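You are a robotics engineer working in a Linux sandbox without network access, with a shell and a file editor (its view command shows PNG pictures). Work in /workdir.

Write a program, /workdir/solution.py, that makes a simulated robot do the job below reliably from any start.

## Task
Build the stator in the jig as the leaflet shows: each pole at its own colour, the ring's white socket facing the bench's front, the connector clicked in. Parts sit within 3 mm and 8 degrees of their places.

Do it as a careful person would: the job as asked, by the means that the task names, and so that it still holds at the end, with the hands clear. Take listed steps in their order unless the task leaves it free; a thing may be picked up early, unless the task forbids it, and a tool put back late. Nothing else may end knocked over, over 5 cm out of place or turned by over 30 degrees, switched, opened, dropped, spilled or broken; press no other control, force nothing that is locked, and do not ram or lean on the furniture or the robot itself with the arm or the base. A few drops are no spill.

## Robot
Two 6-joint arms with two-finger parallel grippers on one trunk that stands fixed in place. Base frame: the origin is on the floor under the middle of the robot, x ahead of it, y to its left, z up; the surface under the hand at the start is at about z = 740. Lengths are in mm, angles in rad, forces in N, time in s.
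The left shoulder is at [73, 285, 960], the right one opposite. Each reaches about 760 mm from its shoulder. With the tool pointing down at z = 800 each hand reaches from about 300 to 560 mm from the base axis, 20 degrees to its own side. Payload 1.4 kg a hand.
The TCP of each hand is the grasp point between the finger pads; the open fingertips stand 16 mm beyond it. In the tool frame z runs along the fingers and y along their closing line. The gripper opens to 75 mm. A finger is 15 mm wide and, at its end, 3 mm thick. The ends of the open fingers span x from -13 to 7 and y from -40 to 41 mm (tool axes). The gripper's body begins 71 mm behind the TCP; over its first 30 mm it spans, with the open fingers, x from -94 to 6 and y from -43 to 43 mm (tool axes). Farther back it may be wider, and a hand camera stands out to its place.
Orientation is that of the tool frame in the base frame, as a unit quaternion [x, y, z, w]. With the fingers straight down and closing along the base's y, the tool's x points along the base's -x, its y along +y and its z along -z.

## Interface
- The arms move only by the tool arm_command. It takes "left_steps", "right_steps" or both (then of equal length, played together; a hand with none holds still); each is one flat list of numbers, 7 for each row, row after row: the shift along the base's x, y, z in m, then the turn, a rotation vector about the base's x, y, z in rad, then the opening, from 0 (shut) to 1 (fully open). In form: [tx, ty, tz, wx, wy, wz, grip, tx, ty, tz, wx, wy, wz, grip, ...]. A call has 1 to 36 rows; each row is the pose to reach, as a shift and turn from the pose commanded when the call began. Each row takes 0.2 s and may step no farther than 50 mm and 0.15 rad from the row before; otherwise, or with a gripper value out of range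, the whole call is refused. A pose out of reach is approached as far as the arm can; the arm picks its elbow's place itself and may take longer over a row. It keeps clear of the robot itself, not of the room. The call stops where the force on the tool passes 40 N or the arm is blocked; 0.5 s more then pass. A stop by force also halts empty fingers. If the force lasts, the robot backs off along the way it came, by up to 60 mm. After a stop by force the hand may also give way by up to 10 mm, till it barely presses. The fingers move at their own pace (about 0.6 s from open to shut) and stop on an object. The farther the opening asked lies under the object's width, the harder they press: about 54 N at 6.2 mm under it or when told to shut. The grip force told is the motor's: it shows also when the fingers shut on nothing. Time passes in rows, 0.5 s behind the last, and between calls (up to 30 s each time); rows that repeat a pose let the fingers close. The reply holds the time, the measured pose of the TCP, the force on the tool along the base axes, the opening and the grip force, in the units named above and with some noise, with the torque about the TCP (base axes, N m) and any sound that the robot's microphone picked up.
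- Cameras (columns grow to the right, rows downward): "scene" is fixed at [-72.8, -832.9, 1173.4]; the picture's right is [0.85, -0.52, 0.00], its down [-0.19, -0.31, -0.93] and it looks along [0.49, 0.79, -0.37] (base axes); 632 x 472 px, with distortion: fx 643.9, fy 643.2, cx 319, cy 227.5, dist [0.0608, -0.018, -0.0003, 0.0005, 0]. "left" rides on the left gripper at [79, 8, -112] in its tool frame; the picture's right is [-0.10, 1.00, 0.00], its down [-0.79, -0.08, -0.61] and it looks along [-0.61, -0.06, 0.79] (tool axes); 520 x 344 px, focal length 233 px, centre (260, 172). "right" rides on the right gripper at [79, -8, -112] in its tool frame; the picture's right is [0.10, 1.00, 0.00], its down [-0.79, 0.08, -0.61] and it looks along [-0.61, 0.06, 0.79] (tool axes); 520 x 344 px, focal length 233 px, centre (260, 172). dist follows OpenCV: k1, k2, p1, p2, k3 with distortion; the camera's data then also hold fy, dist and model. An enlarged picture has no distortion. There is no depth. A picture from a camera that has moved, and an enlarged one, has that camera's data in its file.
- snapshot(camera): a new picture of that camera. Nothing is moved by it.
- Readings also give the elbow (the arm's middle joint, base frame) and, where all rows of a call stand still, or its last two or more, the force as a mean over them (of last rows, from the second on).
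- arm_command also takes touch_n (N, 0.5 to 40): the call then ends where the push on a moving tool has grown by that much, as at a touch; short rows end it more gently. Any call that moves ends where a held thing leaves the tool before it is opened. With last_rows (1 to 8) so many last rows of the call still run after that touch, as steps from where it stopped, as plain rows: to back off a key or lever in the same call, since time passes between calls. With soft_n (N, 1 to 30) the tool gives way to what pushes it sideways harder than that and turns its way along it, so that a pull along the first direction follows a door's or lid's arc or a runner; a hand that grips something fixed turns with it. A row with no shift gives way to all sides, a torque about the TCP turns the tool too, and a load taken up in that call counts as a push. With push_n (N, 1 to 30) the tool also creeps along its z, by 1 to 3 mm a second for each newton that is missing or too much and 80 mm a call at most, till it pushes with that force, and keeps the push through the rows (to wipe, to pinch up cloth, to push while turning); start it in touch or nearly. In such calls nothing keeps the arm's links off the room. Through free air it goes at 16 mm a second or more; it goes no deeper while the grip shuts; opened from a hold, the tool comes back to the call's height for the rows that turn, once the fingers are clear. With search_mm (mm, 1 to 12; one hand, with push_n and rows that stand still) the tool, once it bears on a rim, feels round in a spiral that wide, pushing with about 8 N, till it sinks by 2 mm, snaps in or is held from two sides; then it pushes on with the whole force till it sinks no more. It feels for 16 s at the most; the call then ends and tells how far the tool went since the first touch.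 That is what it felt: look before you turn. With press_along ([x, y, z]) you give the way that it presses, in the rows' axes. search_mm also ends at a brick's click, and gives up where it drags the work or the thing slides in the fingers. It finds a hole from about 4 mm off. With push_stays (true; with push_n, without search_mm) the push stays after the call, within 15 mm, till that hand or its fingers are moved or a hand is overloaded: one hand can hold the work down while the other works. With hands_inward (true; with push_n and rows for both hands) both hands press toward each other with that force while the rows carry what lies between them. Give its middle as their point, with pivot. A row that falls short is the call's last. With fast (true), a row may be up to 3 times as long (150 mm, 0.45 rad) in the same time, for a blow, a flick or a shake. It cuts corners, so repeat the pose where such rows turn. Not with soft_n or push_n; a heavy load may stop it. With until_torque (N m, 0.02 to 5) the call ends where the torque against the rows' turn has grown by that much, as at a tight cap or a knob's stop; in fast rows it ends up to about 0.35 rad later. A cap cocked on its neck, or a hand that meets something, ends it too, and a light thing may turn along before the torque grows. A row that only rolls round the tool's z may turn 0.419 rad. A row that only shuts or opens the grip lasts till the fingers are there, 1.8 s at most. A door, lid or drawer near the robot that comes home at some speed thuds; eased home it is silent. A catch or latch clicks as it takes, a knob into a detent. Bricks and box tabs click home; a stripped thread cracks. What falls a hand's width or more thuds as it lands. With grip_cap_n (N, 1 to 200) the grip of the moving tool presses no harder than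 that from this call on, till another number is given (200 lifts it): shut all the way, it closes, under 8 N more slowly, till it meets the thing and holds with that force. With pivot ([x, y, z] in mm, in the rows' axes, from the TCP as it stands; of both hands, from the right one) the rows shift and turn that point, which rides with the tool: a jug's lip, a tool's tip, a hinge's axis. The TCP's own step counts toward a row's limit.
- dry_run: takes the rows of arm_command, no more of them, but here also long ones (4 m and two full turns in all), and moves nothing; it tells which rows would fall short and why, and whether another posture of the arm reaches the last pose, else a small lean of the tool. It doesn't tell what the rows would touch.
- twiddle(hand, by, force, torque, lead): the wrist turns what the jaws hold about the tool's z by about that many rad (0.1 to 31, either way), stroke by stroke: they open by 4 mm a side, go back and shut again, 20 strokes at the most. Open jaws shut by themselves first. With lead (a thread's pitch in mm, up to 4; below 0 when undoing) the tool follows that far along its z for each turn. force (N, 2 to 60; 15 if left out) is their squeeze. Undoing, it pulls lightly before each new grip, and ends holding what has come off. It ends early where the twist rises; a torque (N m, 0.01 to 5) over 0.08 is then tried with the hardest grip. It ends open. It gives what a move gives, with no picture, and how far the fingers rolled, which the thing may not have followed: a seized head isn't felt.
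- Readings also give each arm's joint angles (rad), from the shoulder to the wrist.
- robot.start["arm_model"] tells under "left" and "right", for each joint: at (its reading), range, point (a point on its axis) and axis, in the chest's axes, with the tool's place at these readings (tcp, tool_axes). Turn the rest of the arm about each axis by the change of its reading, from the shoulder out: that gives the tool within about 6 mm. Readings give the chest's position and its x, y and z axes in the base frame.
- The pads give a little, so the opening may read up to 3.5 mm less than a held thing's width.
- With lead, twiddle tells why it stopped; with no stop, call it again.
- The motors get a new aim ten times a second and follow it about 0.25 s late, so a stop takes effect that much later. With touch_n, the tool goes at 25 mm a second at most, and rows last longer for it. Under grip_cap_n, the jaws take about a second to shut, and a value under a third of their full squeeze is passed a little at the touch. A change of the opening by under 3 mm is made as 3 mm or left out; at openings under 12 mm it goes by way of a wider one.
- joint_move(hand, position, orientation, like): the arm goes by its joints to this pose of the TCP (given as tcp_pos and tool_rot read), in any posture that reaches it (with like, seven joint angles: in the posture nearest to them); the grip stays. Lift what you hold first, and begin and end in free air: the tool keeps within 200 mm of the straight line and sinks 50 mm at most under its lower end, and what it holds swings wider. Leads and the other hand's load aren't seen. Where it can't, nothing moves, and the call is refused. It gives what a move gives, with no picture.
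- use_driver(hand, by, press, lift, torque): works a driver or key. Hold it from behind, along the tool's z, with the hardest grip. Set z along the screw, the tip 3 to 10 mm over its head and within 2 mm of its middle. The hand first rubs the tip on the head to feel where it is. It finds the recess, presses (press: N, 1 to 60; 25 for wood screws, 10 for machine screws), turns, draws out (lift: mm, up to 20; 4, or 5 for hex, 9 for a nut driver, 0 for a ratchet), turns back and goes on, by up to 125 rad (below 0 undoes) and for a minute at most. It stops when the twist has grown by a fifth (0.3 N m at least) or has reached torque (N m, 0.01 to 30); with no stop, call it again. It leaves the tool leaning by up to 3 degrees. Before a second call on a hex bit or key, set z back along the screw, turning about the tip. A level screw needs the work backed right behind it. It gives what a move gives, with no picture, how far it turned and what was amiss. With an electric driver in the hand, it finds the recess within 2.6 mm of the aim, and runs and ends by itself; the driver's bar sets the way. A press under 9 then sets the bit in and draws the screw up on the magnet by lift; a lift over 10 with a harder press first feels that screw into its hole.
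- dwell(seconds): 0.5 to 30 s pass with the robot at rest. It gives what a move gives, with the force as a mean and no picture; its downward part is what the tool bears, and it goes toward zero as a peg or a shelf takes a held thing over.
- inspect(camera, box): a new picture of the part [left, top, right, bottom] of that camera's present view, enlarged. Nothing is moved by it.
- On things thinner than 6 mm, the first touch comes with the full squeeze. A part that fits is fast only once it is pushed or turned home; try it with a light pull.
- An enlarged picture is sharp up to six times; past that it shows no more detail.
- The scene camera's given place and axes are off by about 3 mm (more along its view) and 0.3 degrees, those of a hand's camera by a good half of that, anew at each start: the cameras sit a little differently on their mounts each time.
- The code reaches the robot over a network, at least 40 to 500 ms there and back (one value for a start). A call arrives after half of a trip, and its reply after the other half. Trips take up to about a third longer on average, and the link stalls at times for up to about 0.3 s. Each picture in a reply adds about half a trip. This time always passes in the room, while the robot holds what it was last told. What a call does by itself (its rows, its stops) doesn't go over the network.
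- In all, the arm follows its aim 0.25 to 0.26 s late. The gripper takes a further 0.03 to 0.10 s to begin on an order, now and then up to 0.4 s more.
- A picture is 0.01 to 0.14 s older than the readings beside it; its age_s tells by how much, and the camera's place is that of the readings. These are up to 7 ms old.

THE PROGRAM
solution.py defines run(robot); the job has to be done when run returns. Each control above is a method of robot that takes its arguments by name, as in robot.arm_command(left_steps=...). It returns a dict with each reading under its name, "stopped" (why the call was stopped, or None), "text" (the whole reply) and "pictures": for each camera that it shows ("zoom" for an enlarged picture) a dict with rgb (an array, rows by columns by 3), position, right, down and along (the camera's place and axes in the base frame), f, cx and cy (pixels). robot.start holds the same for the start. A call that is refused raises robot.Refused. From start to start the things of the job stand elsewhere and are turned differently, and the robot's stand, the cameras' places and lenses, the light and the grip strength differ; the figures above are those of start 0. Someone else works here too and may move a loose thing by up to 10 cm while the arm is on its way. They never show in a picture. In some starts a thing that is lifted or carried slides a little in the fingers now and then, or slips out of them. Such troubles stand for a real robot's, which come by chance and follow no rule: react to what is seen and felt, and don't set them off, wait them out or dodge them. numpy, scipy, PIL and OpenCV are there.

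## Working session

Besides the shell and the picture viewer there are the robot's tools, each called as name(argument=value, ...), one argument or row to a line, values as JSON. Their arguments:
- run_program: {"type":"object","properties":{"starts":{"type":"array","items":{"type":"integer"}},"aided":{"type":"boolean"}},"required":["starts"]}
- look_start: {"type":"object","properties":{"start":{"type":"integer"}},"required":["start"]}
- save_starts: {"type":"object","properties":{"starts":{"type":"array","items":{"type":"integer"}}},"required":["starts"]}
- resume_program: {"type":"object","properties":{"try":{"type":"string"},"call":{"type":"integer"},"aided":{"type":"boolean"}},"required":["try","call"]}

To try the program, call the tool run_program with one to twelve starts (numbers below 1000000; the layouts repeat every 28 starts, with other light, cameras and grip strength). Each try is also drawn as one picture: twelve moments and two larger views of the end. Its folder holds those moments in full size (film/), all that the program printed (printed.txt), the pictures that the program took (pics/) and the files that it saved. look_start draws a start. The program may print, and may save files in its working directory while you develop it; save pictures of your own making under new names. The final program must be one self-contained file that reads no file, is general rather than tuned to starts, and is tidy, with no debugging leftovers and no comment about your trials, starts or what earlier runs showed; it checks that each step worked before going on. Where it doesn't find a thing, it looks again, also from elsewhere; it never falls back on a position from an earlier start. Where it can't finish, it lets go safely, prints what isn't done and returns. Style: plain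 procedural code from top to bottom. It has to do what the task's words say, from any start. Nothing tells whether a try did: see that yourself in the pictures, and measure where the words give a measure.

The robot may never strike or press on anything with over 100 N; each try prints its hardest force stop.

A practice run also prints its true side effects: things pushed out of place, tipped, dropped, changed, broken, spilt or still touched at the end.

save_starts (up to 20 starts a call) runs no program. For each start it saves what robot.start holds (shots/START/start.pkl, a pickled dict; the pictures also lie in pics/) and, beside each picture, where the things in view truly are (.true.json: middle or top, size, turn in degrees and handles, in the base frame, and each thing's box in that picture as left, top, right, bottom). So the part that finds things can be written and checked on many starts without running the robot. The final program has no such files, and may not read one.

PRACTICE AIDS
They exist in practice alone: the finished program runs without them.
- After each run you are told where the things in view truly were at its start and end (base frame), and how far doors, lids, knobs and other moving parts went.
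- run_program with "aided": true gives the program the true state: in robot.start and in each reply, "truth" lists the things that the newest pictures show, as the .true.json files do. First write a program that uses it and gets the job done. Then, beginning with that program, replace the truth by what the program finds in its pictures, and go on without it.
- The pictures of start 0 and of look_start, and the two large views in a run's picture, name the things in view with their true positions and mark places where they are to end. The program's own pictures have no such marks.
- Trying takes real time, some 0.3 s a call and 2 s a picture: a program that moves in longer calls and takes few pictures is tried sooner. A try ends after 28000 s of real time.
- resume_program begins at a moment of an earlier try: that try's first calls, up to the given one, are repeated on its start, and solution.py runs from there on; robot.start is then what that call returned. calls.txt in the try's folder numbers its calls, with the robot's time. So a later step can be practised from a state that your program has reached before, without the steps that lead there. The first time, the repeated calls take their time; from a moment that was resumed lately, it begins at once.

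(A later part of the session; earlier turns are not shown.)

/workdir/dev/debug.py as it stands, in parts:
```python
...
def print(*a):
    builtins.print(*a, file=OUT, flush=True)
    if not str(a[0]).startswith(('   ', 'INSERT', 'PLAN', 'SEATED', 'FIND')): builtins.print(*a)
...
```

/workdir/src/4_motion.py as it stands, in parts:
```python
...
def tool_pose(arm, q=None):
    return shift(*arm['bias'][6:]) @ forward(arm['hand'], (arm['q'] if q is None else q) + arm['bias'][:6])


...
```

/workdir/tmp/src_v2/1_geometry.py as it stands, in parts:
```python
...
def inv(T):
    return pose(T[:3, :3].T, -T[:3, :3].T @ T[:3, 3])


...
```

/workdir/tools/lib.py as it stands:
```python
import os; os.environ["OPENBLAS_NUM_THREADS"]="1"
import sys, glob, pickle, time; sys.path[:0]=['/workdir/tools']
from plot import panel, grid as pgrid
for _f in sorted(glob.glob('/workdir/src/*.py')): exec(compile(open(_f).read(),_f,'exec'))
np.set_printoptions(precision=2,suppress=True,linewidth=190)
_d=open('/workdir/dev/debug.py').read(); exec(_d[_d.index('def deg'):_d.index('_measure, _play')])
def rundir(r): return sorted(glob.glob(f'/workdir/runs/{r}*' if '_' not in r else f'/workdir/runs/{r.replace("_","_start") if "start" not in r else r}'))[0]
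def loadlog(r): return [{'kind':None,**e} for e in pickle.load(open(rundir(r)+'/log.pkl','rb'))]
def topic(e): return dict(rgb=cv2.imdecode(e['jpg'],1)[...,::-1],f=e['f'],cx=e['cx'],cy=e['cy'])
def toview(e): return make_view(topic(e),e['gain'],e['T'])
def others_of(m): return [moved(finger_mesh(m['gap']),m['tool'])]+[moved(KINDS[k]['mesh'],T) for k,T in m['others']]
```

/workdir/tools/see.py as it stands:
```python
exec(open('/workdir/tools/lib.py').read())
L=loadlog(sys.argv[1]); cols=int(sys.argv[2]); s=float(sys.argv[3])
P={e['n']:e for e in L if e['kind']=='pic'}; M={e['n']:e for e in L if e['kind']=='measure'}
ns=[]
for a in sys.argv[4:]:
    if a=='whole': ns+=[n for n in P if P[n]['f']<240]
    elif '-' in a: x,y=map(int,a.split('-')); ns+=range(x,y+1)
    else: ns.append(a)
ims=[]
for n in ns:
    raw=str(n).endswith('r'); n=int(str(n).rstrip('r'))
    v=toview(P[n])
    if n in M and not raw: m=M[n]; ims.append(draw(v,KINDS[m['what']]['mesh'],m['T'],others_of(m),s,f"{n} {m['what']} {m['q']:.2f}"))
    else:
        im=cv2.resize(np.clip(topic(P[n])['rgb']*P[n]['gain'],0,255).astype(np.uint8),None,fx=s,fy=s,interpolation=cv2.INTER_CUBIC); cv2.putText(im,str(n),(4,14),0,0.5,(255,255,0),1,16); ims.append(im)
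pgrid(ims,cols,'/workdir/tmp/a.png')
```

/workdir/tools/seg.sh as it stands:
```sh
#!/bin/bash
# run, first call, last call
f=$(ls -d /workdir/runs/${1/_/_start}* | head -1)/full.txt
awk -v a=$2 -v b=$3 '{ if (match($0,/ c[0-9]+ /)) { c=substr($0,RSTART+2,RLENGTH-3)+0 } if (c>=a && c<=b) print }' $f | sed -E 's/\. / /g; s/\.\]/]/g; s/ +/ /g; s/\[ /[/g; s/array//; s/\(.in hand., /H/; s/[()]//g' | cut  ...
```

View /workdir/tmp/a.png

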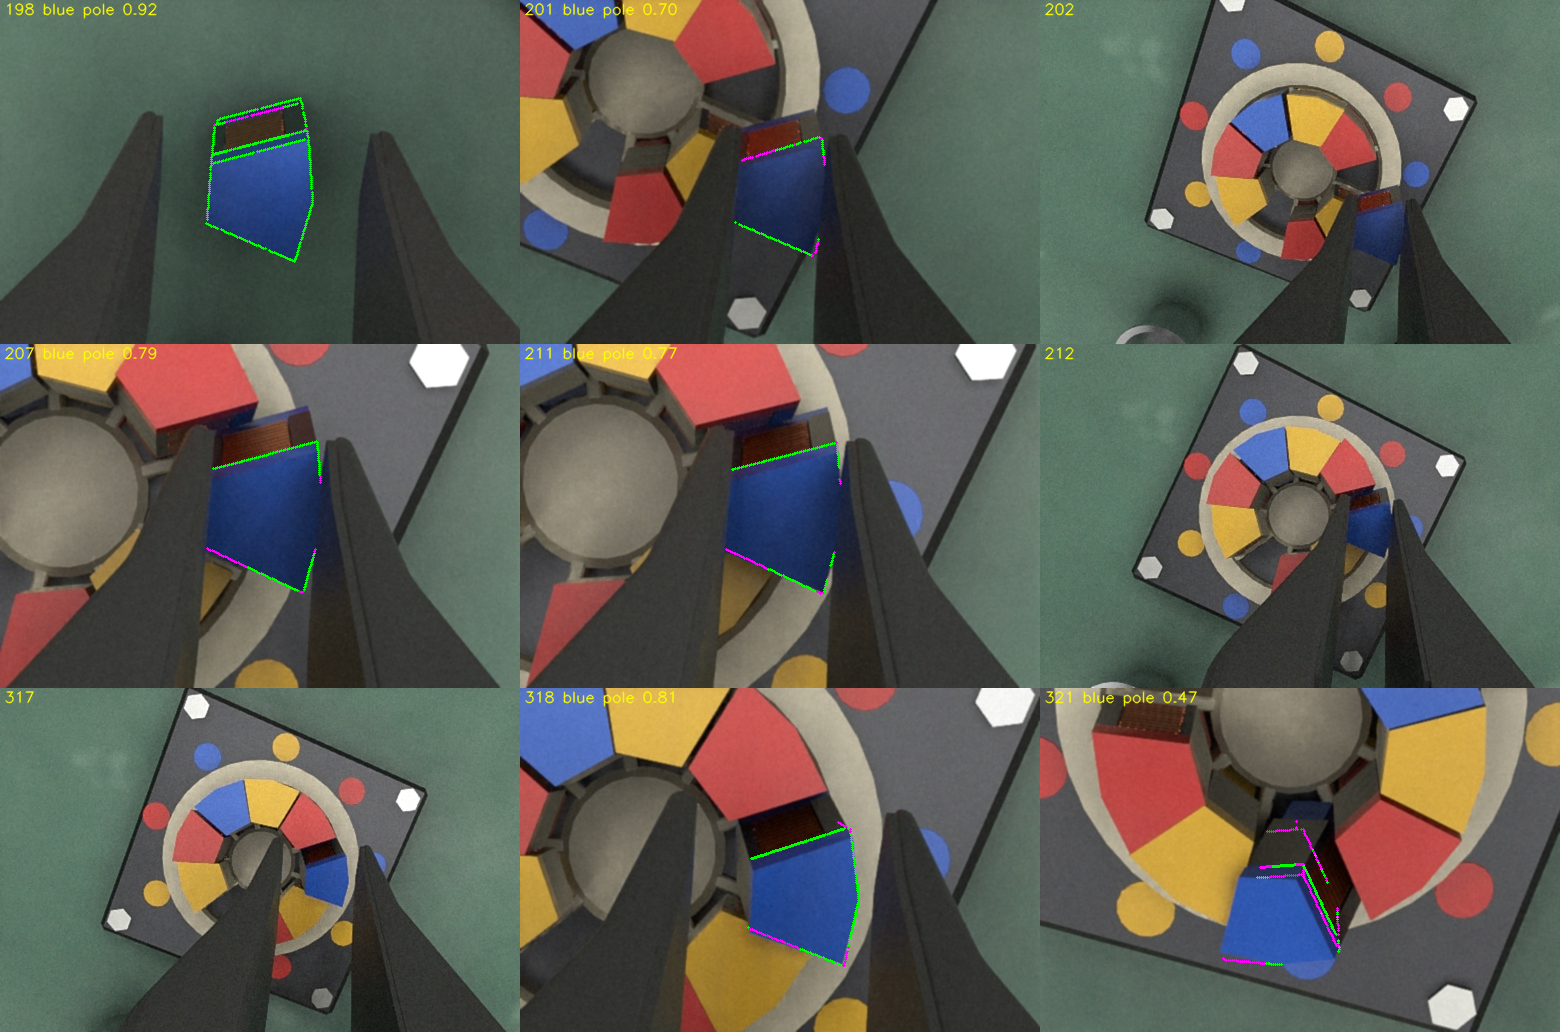

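```bash
cd /workdir && python3 tools/see.py 023_1 4 0.8 141r 171r 193r 199r; cat > tmp/c3.py <<'E'
exec(open('/workdir/tools/lib.py').read())
L=loadlog('023_1'); M={e['n']:e for e in L if e['kind']=='measure'}
m=M[199]; H=inv(m['tool'])@m['T']; arm=dict(hand='right',bias=m['bias'])
arm2=dict(hand='right',bias=M[203]['bias'])
for e in L:
    if e['kind']=='play' and e['call']==345:
        for q in e['aims'][::3]: print((tool_pose(arm,q)@H)[:3,3],(tool_pose(arm2,q)@H)[:3,3],q)
E
python3 tmp/c3.py; sed -n '342,346p' runs/023_start1/calls.txt
```

```text
[464.18 -52.69 770.46] [463.83 -55.25 767.93] [ 0.71  1.02  1.05  1.11  0.23 -1.51]
[463.67 -53.14 804.72] [463.47 -55.56 802.17] [ 0.71  0.98  1.    1.2   0.23 -1.51]
[462.95 -53.76 828.07] [462.85 -56.09 825.51] [ 0.71  0.96  0.95  1.28  0.23 -1.51]
[460.6  -61.86 822.38] [460.45 -64.21 819.82] [ 0.69  0.96  0.97  1.27  0.21 -1.45]
[460.28 -71.13 818.32] [460.11 -73.51 815.77] [ 0.66  0.95  0.99  1.24  0.18 -1.3 ]
[455.34 -86.24 815.03] [455.13 -88.65 812.49] [ 0.62  0.94  1.01  1.23  0.14 -1.05]
[ 447.97 -101.39  811.36] [ 447.72 -103.84  808.84] [ 0.57  0.92  1.04  1.22  0.09 -0.73]
[ 440.31 -112.89  808.56] [ 440.02 -115.38  806.08] [ 0.5   0.9   1.08  1.21  0.03 -0.36]
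[ 435.9  -119.54  807.83] [ 435.58 -122.1   805.41] [ 0.43  0.88  1.11  1.19 -0.03  0.03]
[ 437.31 -123.15  809.52] [ 436.95 -125.79  807.19] [ 0.36  0.86  1.15  1.18 -0.09  0.42]
[ 444.21 -126.69  812.88] [ 443.8  -129.43  810.64] [ 0.3   0.85  1.18  1.16 -0.15  0.77]
[ 453.66 -131.65  816.59] [ 453.2  -134.48  814.44] [ 0.25  0.83  1.21  1.15 -0.2   1.07]
[ 462.2  -137.16  819.55] [ 461.7  -140.06  817.46] [ 0.21  0.82  1.23  1.14 -0.24  1.29]
[ 467.39 -141.1   821.23] [ 466.86 -144.03  819.17] [ 0.19  0.81  1.24  1.14 -0.25  1.41]
[ 465.1  -142.58  808.52] [ 464.5  -145.51  806.45] [ 0.19  0.84  1.25  1.13 -0.26  1.43]
[ 460.22 -143.52  779.64] [ 459.47 -146.46  777.57] [ 0.19  0.89  1.28  1.08 -0.26  1.43]
342 509.6 s arm_command
343 509.9 s inspect
344 518.2 s arm_command
345 523.6 s arm_command
346 523.9 s inspect
```

View /workdir/tmp/a.png

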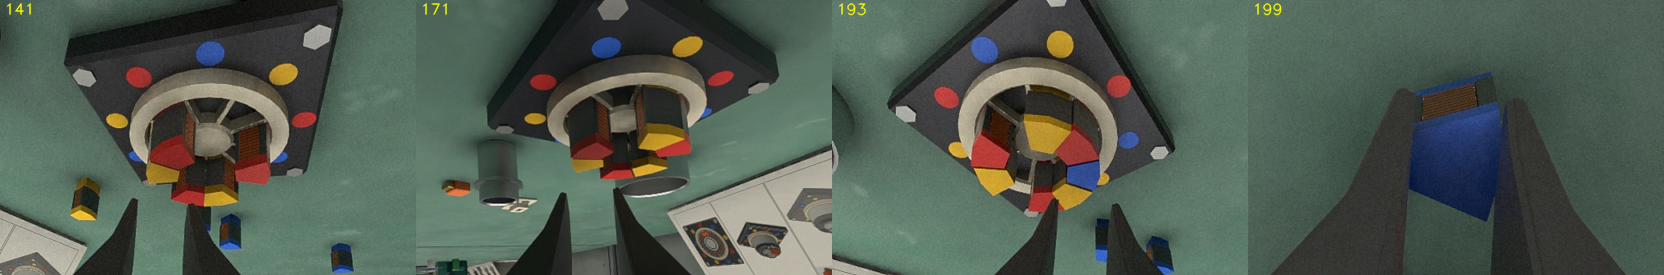

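```bash
cd /workdir && tools/seg.sh 023_12 300 335 125 | grep -v -E 'jig q' | head -50
```

```text
 tap c301 miss [-2.11 -1.51 -2.77 0.6 -0.54 0.05] want [0 0 -11 6 0 2] got [-1 0 -16 11 -2 2] gap 28.2
 #174 yellow pole q=0.91 [-0.1 -0.22 0 0.04 0.15 -0.12] 
 tap c303 miss [0.71 0.51 0.91 0.4 -0.29 0.04] want [0 0 0 5 0 -5] got [1 0 0 3 0 -5] gap 28.2
 #175 yellow pole q=0.91 [-0.39 0.24 -0 -0 0.03 0.13] 
 move c306 t=383.9 right rows 4 to [331.41 71.25 790.61] err [-1 1 6 -2 0 -0] [-0.72 -1.7 -2.06] gap 13.3
 #176 yellow pole q=0.89 [-0.21 -0.05 0.1 -0.07 0.71 -0.12] H[9.78, 0.5 , 37.73]
 move c308 t=389.8 right rows 23 to [484.44 -10.22 828.74] err [1 9 -10 10 0 -1] [-0.71 -0.11 -1.87] gap 13.3
 #177 yellow pole q=0.88 [0.03 0.01 -0.02 -0.01 -0.05 0.01] H[9.76, 0.5 , 37.76]
 at #178 [7.93 1.06 35.19 0.07 0.08 0.14] 
 move c311 t=392.6 right rows 5 to [485.24 -12.82 806.92] err [-0 -0 -5 9 1 -0] [-0.31 -0.74 1.07] gap 13.3
 #179 yellow pole q=0.88 [0.04 -0.06 -0.02 -0.15 -0.06 -0.16] H[9.74, 0.44, 37.79]
 at #180 [5.89 1.56 14.01 0.15 0.32 -0.08] 
 tap c314 miss [-5.11 -2.67 -4.82 -0.49 -0.47 0.08] want [0 11 0 -10 25 -11] got [0 13 0 -7 21 -14] gap 13.3
 #181 yellow pole q=0.89 [-0.04 -0.04 0.03 -0.09 -0 -0.04] H[9.77, 0.4 , 37.75]
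 at #182 [1.21 -0.19 8.83 -0.09 1.82 0.25] 
 tap c317 miss [-0.4 -0.98 0.37 -0.25 -1.97 -0.25] want [0 0 0 0 9 20] got [0 -2 0 0 8 19] gap 13.3
 #183 yellow pole q=0.88 [-0.1 0.05 0.06 0.13 0.06 0.09] H[9.84, 0.47, 37.66]
 at #184 [0.59 -0.82 8.98 -0.29 1.7 -0.84] 
 dip c320 6.0 [3 2 11 0 0 0]
 #185 yellow pole q=0.83 [0.09 0.03 -0.03 0.04 -0.12 0.06] H[9.76, 0.48, 37.72]
 at #186 [-0.98 2.62 5.81 0.19 2 -0.74] 
 move c323 t=401.8 right rows 4 to [488.6 -17 797.4] err [1 -7 -10 10 6 1] [1.84 0.7 5.78] gap 13.3
 #187 yellow pole q=0.37 [0.13 1.02 0.67 0.68 0.62 -1.1 ] H[9.21, 1.45, 37.19]
 #188 yellow pole q=0.93 [-1.7 -1.17 -0.69 -4.02 7.88 -1.17] H[11.79, -0.32, 37.72]
 at #189 [0.33 0.31 3.47 8.1 2.65 -1.09] 
INSERT c326 True
 move c328 t=406.4 right rows 5 to [486.78 -17.29 815.7 ] err [-2 3 3 0 -2 -2] [-0.69 -1.41 -2.26] gap 21.2
 #191 yellow pole q=0.26 [2.2 6.29 4.25 -0.03 0.02 -0.19] 
SEATED c330 yellow pole False released at [0.33 0.31 3.47 8.1 2.65 -1.09] now [0 0 0 0 0 0]
 move c331 t=409.6 right rows 7 to [485.51 -36.53 869.39] err [0 0 5 -5 2 3] [0.16 -0.1 -1.56] gap 75.0
 #193 identify jig [494 -38 760] True [0.86]
 #194 yellow pole q=0.25 [3.95 4.48 0.99 -0.01 0.06 -1.66] 
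SEATED c334 yellow pole False released at [0 0 0 0 0 0] now [0 0 0 0 0 0]
 #195 yellow pole q=0.43 [2.06 3.42 5.87 -0.05 0.14 -0.1 ] 
FIND c335 again yellow pole [490.06 -16.97 767 ]
```

```bash
cd /workdir && tools/seg.sh 023_4 237 276 125 | head -24; echo; tools/seg.sh 023_4 311 329 125 | grep -v FIND
```

```text
FIND c237 found [455.77 108.67 746 ] [0.34 0.94 -0 ]
PLAN c237 yellow pole [455.77 108.67 746 ] up [0.34 0.94 -0 ] right bench [376 98 740] effort 9.26 z [0.44 0.64 -0.63] [0.63 
 move c238 t=321.9 left rows 19 to [220.82 434.14 1002.19] err [-5 1 -6 -1 -3 -2] [1.57 0.6 1.21] gap 75.0
 move c239 t=328.9 right rows 29 to [446.57 97.02 790.97] err [2 -4 -0 7 4 -1] [-0.7 -0.09 1.14] gap 29.4
 #135 yellow pole q=0.99 [6.52 0.57 1.46 -1.12 -1.67 -0.83] 
 move c241 t=331.2 right rows 5 to [452.29 96.84 771.21] err [-1 -3 3 5 -2 -1] [-0.86 -1.21 -0.4 ] gap 29.4
 #136 yellow pole q=0.92 [-1.56 0.89 -1.03 -0.16 -0.05 -0.14] 
 move c243 t=333.4 right rows 4 to [450.16 99.29 759.08] err [3 -6 1 9 2 -0] [-1.37 0.27 1.44] gap 29.4
 #137 yellow pole q=0.95 [-0.75 0.35 0.12 -0.04 -0.07 0.01] 
 tap c245 miss [-0.38 -0.24 1.37 0.08 -0.21 0.13] want [0 0 0 5 4 0] got [1 0 0 0 7 0] gap 29.4
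 #138 yellow pole q=0.93 [-0.93 -0.13 0.22 0.08 -0.06 0.98] 
 tap c247 miss [-0.02 0.81 0.96 -0.14 -0.63 -1.03] want [0 0 0 5 -5 -11] got [0 0 0 0 -4 -7] gap 29.4
 #139 yellow pole q=0.85 [-0.87 -0.04 0.11 0.12 0.06 1.01] 
 tap c249 miss [0.63 0.86 0.93 -0.41 -0.85 -1.58] want [0 0 0 6 -6 -14] got [0 0 0 0 -3 -13] gap 29.4
 #140 yellow pole q=0.72 [-0.08 -0.13 0.04 0.04 0.02 0.51] 
 tap c251 miss [0.95 0.78 1.04 -0.91 -0.94 -1.46] want [0 0 0 7 -3 -7] got [0 0 0 0 -2 -5] gap 29.4
 #141 yellow pole q=0.91 [-0.66 -2.04 0.49 0.08 -0.08 -0.44] 
 tap c253 miss [3.19 0.47 0.69 -1.02 -0.9 -0.74] want [0 0 0 7 2 4] got [0 0 0 0 2 7] gap 29.4
 #142 yellow pole q=0.83 [-0.09 -0.02 -0.01 0 -0.01 0.16] 
 tap c255 miss [3.14 0.52 0.62 -0.78 -0.98 -1.24] want [0 0 0 8 0 -4] got [-1 0 0 0 0 -2] gap 29.4
 #143 yellow pole q=0.70 [0.49 -0.22 -0.03 0 0 0.12] 
 tap c257 miss [2.96 0.56 0.66 -0.87 -1.02 -1.33] want [0 0 0 8 0 -3] got [0 0 0 0 0 0] gap 29.4
 #144 yellow pole q=0.86 [-0.02 -0.05 -0.01 0.01 0.01 -0.15] 
 tap c259 miss [3.01 0.61 0.67 -0.88 -1 -1.18] want [0 0 0 8 0 -2] got [0 0 0 0 0 -1] gap 29.4

PLAN c311 yellow pole [574.44 137.37 753.31] up [-0.01 -0.01 1 ] right seat [446.87 37.39 754 ] effort 8.61 z [0.22 0.73 -0.6
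 move c312 t=414.5 right rows 18 to [572.24 130.04 806.82] err [2 -4 -1 4 8 3] [-0.09 0.22 1.94] gap 27.6
 #179 yellow pole q=0.90 [18.25 5.59 0.82 0.69 -1.78 -1.41] 
 move c314 t=416.9 right rows 6 to [588.75 135.58 787.7 ] err [1 -3 4 -3 1 2] [-0.38 0.61 0.93] gap 27.6
 #180 yellow pole q=0.70 [-1.67 2.26 -1.14 0.1 0.01 0.22] 
 move c316 t=418.9 right rows 4 to [587.31 136.98 774.84] err [0 -1 4 -3 2 1] [-0.19 -0.17 -0.79] gap 27.6
 #181 yellow pole q=0.23 [-0.57 -1.73 0.04 -0.39 -0.02 0.33] 
 #182 yellow pole q=0.24 [6.66 22.05 0.51 0.16 0.31 -6.81] 
 move c319 t=421.4 right rows 5 to [586.69 136.53 790.99] err [0 5 2 -4 -0 -0] [-0.63 -0.45 -3.84] gap 27.6
 #183 yellow pole q=0.78 [1.36 -0.92 2.79 -0.22 -0.13 0.56] 
PLAN c320 yellow pole [455.25 108.81 746.94] up [0.34 0.94 -0 ] right bench [376 98 740] effort 9.24 z [0.44 0.64 -0.63] [0.6
 move c321 t=429.6 right rows 23 to [445.07 96.82 789.99] err [2 -4 3 6 2 7] [-1.67 -0.45 0.16] gap 27.6
 #184 yellow pole q=1.00 [17.09 11.94 2.16 -0.13 -1.71 -0.32] 
 move c323 t=432.1 right rows 6 to [461.36 108.53 772.6 ] err [2 -4 6 3 3 4] [-2.01 -0.78 -0.28] gap 27.6
 #185 yellow pole q=0.85 [-0.95 -1.33 -1.33 -0.34 -0.04 -0.42] 
 move c325 t=434.2 right rows 4 to [461.76 108.61 761.07] err [1 -7 3 0 -0 1] [-0.49 0.46 2.39] gap 27.6
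 #186 yellow pole q=0.31 [0.17 0.14 0.85 -0.03 -0.04 -0.13] 
 #187 yellow pole q=0.30 [-1.78 4.89 5.56 -0.12 0.02 -0.97] 
 move c328 t=436.8 right rows 5 to [463.31 110.52 782.75] err [0 1 1 -16 -1 0] [1.55 1.91 1.68] gap 27.6
 #188 yellow pole q=0.95 [-0.72 0.93 0.5 0.16 -0.03 0.28] 
```

```bash
cd /workdir && python3 tools/see.py 023_4 3 0.9 137 143 185 186 180 181
```

```text
(no output)
```

View /workdir/tmp/a.png

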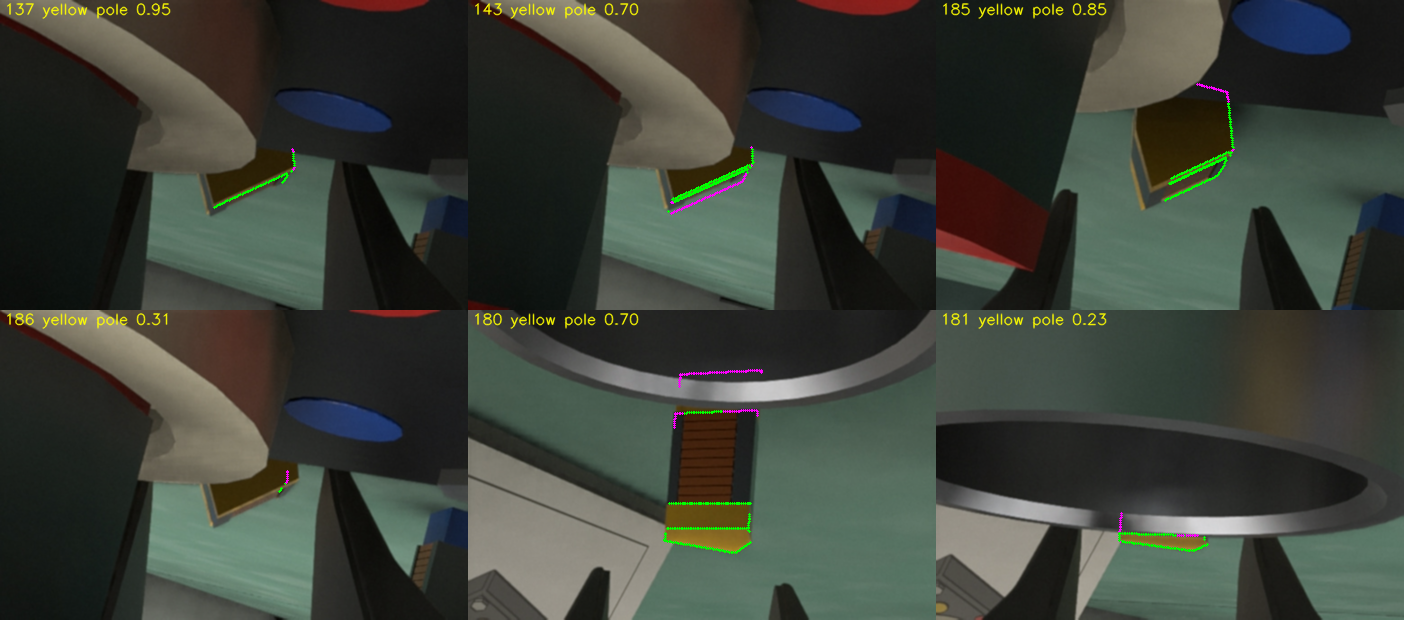

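```bash
cd /workdir && ls && wc -l src/*.py && cat src/1_geometry.py src/2_shapes.py
```

```text
dev
full.txt
mk.sh
pics
runs
shots
solution.py
src
start0
tmp
tools
  104 src/1_geometry.py
  143 src/2_shapes.py
  202 src/3_pictures.py
  158 src/4_motion.py
  131 src/5_looking.py
  112 src/6_finding.py
  183 src/7_planning.py
  101 src/8_survey.py
  187 src/9_handling.py
  157 src/a_job.py
 1478 total
"""Builds the nine-pole stator in its jig, guided by the hand cameras.

Each part is located by drawing a model of it onto enlarged pictures. The arms are soft and their joints stick, so
the last millimetres of every approach are made in small taps, with a new look after each. Lengths are in mm.
"""
import contextlib
import itertools

import cv2
import numpy as np
from scipy.spatial.transform import Rotation as Rot

BENCH_Z = 740.0
UP = np.array([0.0, 0.0, 1.0])


# ---------------------------------------------------------------- poses and kinematics

SHOULDERS = {'left': np.array([60.0, 300.0, 960.0]), 'right': np.array([60.0, -300.0, 960.0])}
SHOULDER_OUT, UPPER_ARM, FOREARM, WRIST_LINK = 20.0, 264.0, 252.24, 74.0
STRAIGHT_ELBOW = 0.24017
WRIST = np.array([-44.0, 0.0, -166.3])
LIMITS = np.array([[-1.7, -1.536, 0.035, -1.536, -1.536, -2.059], [1.7, 2.059, 3.054, 1.536, 1.536, 2.059]])


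def rx(a):
    c, s = np.cos(a), np.sin(a)
    return np.array([[1, 0, 0], [0, c, -s], [0, s, c]])


def ry(a):
    c, s = np.cos(a), np.sin(a)
    return np.array([[c, 0, s], [0, 1, 0], [-s, 0, c]])


def rz(a):
    c, s = np.cos(a), np.sin(a)
    return np.array([[c, -s, 0], [s, c, 0], [0, 0, 1]])


def pose(R, p=(0, 0, 0)):
    T = np.eye(4)
    T[:3, :3], T[:3, 3] = R, p
    return T


def shift(x=0.0, y=0.0, z=0.0):
    return pose(np.eye(3), (x, y, z))


def inv(T):
    return pose(T[:3, :3].T, -T[:3, :3].T @ T[:3, 3])


def apply(T, points):
    return np.asarray(points) @ T[:3, :3].T + T[:3, 3]


def nudged(T, step):
    """The pose shifted, and turned about its own origin, along the base's axes."""
    return pose(Rot.from_rotvec(step[3:]).as_matrix() @ T[:3, :3], T[:3, 3] + step[:3])


def offset(A, B):
    """The step that takes pose B to pose A."""
    return np.r_[A[:3, 3] - B[:3, 3], Rot.from_matrix(A[:3, :3] @ B[:3, :3].T).as_rotvec()]


def apart(A, B):
    """The level distance between two poses."""
    return float(np.hypot(*(A - B)[:2, 3]))


def forward(hand, q):
    """The tool's pose at these six joint angles."""
    pitch = np.cumsum(q[1:4]) - [0, STRAIGHT_ELBOW, 0]
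    links = np.array([UPPER_ARM, FOREARM, WRIST_LINK])
    wrist = rz(q[0]) @ [SHOULDER_OUT + links @ np.sin(pitch), 0, links @ np.cos(pitch)]
    R = rz(q[0]) @ ry(pitch[2]) @ rx(q[4]) @ rz(q[5])
    return pose(R, SHOULDERS[hand] + wrist - R @ WRIST)


def inverse(hand, T):
    """The joint angles for this pose of the tool; out of reach, the elbow comes out nearly straight."""
    wrist = apply(T, WRIST) - SHOULDERS[hand]
    swing = np.arctan2(wrist[1], wrist[0])
    R = rz(-swing) @ T[:3, :3]
    pitch = np.arctan2(R[0, 2], R[2, 2]) % (2 * np.pi)
    out = np.hypot(wrist[0], wrist[1]) - SHOULDER_OUT - WRIST_LINK * np.sin(pitch)
    up = wrist[2] - WRIST_LINK * np.cos(pitch)
    cosine = (out ** 2 + up ** 2 - UPPER_ARM ** 2 - FOREARM ** 2) / (2 * UPPER_ARM * FOREARM)
    bend = np.arccos(min(max(cosine, -1), 0.995))
    lean = np.arctan2(out, up) - np.arctan2(FOREARM * np.sin(bend), UPPER_ARM + FOREARM * np.cos(bend))
    elbow = bend + STRAIGHT_ELBOW
    return np.array([swing, lean, elbow, pitch - lean - elbow,
                     np.arctan2(-R[1, 2], np.hypot(R[1, 0], R[1, 1])), np.arctan2(R[1, 0], R[1, 1])])


def jacobian(hand, q, rider):
    """How a frame that rides with the tool shifts and turns with each joint."""
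    T = forward(hand, q) @ rider
    return np.array([offset(forward(hand, q + step) @ rider, T) for step in np.eye(6) * 1e-5]).T / 1e-5


# ---------------------------------------------------------------- shapes

# PLAIN and METAL have no colour to go by; METAL is looked for by its edges alone.
RED, YELLOW, BLUE, ORANGE, LIGHT, DARK, PLAIN, METAL, BENCH = range(9)


def loft(rings, paints):
    """A mesh through closed outlines, listed from below; one paint for each band between two of them."""
    a = np.array(rings, float)
    b = np.roll(a, -1, 1)
    normal = np.cross(b[1:] - a[:-1], a[1:] - b[:-1])
    normal /= np.linalg.norm(normal, axis=2, keepdims=True) + 1e-12
    paint = np.repeat(np.array(paints)[:, None], a.shape[1], 1)
    upright = np.stack([a[:-1], a[1:], normal, np.roll(normal, 1, 1)], 2).reshape(-1, 4, 3)
    level = np.stack([a[1:-1], b[1:-1], normal[:-1], normal[1:]], 2).reshape(-1, 4, 3)
    return {'faces': np.concatenate([np.stack(t, 2).reshape(-1, 3, 3)
                                     for t in ((a[:-1], b[:-1], b[1:]), (a[:-1], b[1:], a[1:]))]),
            'normals': np.tile(normal.reshape(-1, 3), (2, 1)),
            'paints': np.tile(paint.ravel(), 2),
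            'edges': np.concatenate([upright, level]),
            'seams': np.r_[np.zeros(len(upright), bool), (paint[:-1] != paint[1:]).ravel()]}


def joined(meshes):
    return {key: np.concatenate([m[key] for m in meshes]) for key in meshes[0]}


def moved(mesh, T):
    edges = mesh['edges'] @ T[:3, :3].T
    edges[:, :2] += T[:3, 3]
    return dict(mesh, faces=apply(T, mesh['faces']), normals=mesh['normals'] @ T[:3, :3].T, edges=edges)


def turned(profile, paints, sides=36):
    """A solid of revolution from (radius, height) points."""
    a = np.arange(sides) * 2 * np.pi / sides
    return loft([np.c_[r * np.cos(a), r * np.sin(a), np.full(sides, z)] for r, z in profile], paints)


def stacked(levels, paint, top=None):
    """A closed solid through (outline, height) levels."""
    rings = [np.c_[outline, np.full(len(outline), z)] for outline, z in levels]
    ends = [np.tile(r.mean(0), (len(r), 1)) for r in (rings[0], rings[-1])]
    return loft([ends[0]] + rings + [ends[1]], [paint] * len(rings) + [paint if top is None else top])


def oblong(x0, x1, y0, y1):
    return [(x0, y0), (x1, y0), (x1, y1), (x0, y1)]


def block(x0, x1, y0, y1, z0, z1, bevel, paint, top=None):
    def outline(inset, c):
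        a, b, d, e = x0 + inset, x1 - inset, y0 + inset, y1 - inset
        return [(a + c, d), (b - c, d), (b, d + c), (b, e - c), (b - c, e), (a + c, e), (a, e - c), (a, d + c)]
    small, full = outline(bevel, 0.01), outline(0, bevel)
    return stacked([(small, z0), (full, z0 + bevel), (full, z1 - bevel), (small, z1)], paint, top)


def pocket(k):
    """The pose of a pole in the jig's k-th pocket, counted from the front; its colour is k % 3."""
    return pose(rz(np.radians(180 + 40 * k))) @ shift(20.15)


def jig_mesh():
    meshes = [block(-48.6, 48.6, -48.6, 48.6, -15, 0, 2, DARK),
              turned([(35.8, 0), (35.8, 7), (29, 7), (27.77, 5.5), (27.77, 0), (0, 0.02)], [LIGHT] * 4 + [DARK]),
              turned([(12.34, 0.03), (12.33, 0.03), (12.33, 5.5), (11.12, 7), (0, 7)], [DARK] + [LIGHT] * 3)]
    divider = stacked([(oblong(11, 29, -w, w), z) for w, z in ((1.02, 0.04), (1.02, 5.7), (0.73, 6))], LIGHT)
    for k in range(9):
        meshes.append(moved(turned([(4.96, 0), (4.96, 0.3), (0, 0.3)], [k % 3] * 2, 24), pocket(k) @ shift(22)))
        meshes.append(moved(divider, pose(rz(np.radians(40 * k)))))
    for x, y in itertools.product((-41.75, 41.75), repeat=2):
        meshes.append(moved(turned([(4.5, 0), (4.5, 1.5), (0, 1.5)], [PLAIN, LIGHT], 6), pose(rz(np.pi / 2), (x, y, 0))))
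    return joined(meshes)


def pole_mesh(paint):
    head = [(-7.42, -4.4), (5.45, -9.07), (7, 0), (5.45, 9.07), (-7.42, 4.4)]
    foot = [(-7.11, -3.31), (5.7, -7.96), (6.95, 0), (5.7, 7.96), (-7.11, 3.31)]
    return joined([stacked([(foot, 0), (foot, 7)], paint), stacked([(head, 7), (head, 21.94)], PLAIN),
                   stacked([(head, 21.94), (head, 26)], paint)])


def shell_mesh():
    return turned([(28.9, 0), (30.5, 0), (30.5, 23), (28.9, 23), (28, 22), (28, 1), (28.9, 0)], [METAL] * 6, 48)


def ring_mesh(socket_paint):
    tracks = [(r + side, 12.2) for r in (25.09, 22.09, 19.09) for side in (0.66, -0.66)]
    body = turned([(13.16, 0), (26.5, 0), (27.5, 1), (27.5, 12), *tracks, (14.2, 12), (13.16, 10.9), (13.16, 0),
                   (13.26, 0)], [DARK] * 3 + [DARK, ORANGE] * 3 + [DARK] * 4, 40)
    walls = [(2.35, 4.62, -6.35, 6.35), (-4.62, -2.35, -6.35, 6.35), (-4.62, 4.62, 6.35, 8.62),
             (-4.62, 4.62, -8.62, -6.35)]
    return joined([body] + [moved(block(*wall, -1, 6, 0.4, socket_paint), SOCKET) for wall in walls])


def can_mesh():
    return turned([(0, 0), (11.5, 0), (12.5, 1.2), (12.5, 26), (15.5, 26), (15.5, 28), (12.5, 28), (12.5, 38),
                   (11.3, 38), (10.3, 37), (10.3, 28), (0, 28)], [METAL] * 11)


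def connector_mesh():
    return joined([block(-2, 2, -6, 6, 0, 6, 0.4, YELLOW), block(-4.5, 4.5, -8.5, 8.5, 5, 20, 1, ORANGE)])


def finger_mesh(gap):
    return joined([stacked([(oblong(back, 6, *sorted((side * gap / 2, side * (gap / 2 + thick)))), z)
                            for z, back, thick in FINGER], DARK) for side in (1, -1)])


# A finger in the tool's frame: z, the x of its slanted back edge, and its thickness. Its front edge is at x = 6.
FINGER = np.array([(-38, -70, 18), (-14, -36, 8), (0, -22, 5.5), (16, -6.5, 3)])
SOCKET = shift(-21.82, 0, 12)
POLES = ('red pole', 'yellow pole', 'blue pole')
KINDS = {'jig': {'mesh': jig_mesh(), 'radius': 56, 'height': 7, 'count': 1},
         **{name: {'mesh': pole_mesh(k), 'radius': 10.6, 'height': 26, 'count': 3} for k, name in enumerate(POLES)},
         'shell': {'mesh': shell_mesh(), 'radius': 30.5, 'height': 23, 'count': 1},
         'ring': {'mesh': ring_mesh(LIGHT), 'radius': 27.5, 'height': 12, 'count': 1},
         'can': {'mesh': can_mesh(), 'radius': 12.5, 'height': 38, 'count': 1},
         'connector': {'mesh': connector_mesh(), 'radius': 9.6, 'height': 20, 'count': 1}}


def rest_way(up, axes, point, depth, width, raised=0):
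    """One way for a thing to rest, in its own axes, and how it is then gripped: along one of the axes,
    to this depth under the point."""
    return {'up': up, 'axes': axes, 'point': np.array(point), 'depth': depth, 'width': width, 'raised': raised}


ROUND = [rz(a)[0] for a in np.radians(range(0, 180, 15))]
LYING_POLE = ([rest_way((0.341, 0.94 * s, 0), [(0.986, -0.168 * s, 0)], (0.2, 4.6 * s, 19), 8, 15) for s in (1, -1)]
              + [rest_way((-0.986, 0.168 * s, 0), [(0.168 * s, 0.986, 0)], (-3, 1.4 * s, 19), 8.7, 17) for s in (1, -1)]
              + [rest_way((1, 0, 0), [(0, 1, 0)], (7, 0, 19), 9, 18)])
RESTS = {'jig': [rest_way(UP, [], (0, 0, 0), 0, 0, raised=-1)],
         **{name: [rest_way(UP, [(1, 0, 0)], (-0.2, 0, 26), depth, 14.4)] + LYING_POLE
            for name, depth in zip(POLES, (8, 5, 5))},
         'shell': [rest_way(UP, ROUND, (0, 0, 23), 12, 61)],
         'ring': [rest_way(UP, ROUND, (0, 0, 12), 7.5, 55)],
         'can': [rest_way(UP, ROUND, (0, 0, 38), 8, 25), rest_way((0.993, 0, 0.12), [(0, 1, 0)], (5, 0, 27.6), 11, 31)],
         'connector': [rest_way(UP, [(0, 1, 0)], (0, 0, 20), 9, 17, raised=4),
                       rest_way((1, 0, 0), [(0, 1, 0)], (4.5, 0, 17), 7.2, 17),
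                       rest_way((0, 1, 0), [(1, 0, 0)], (0, 8.5, 14), 11, 9)]}
```

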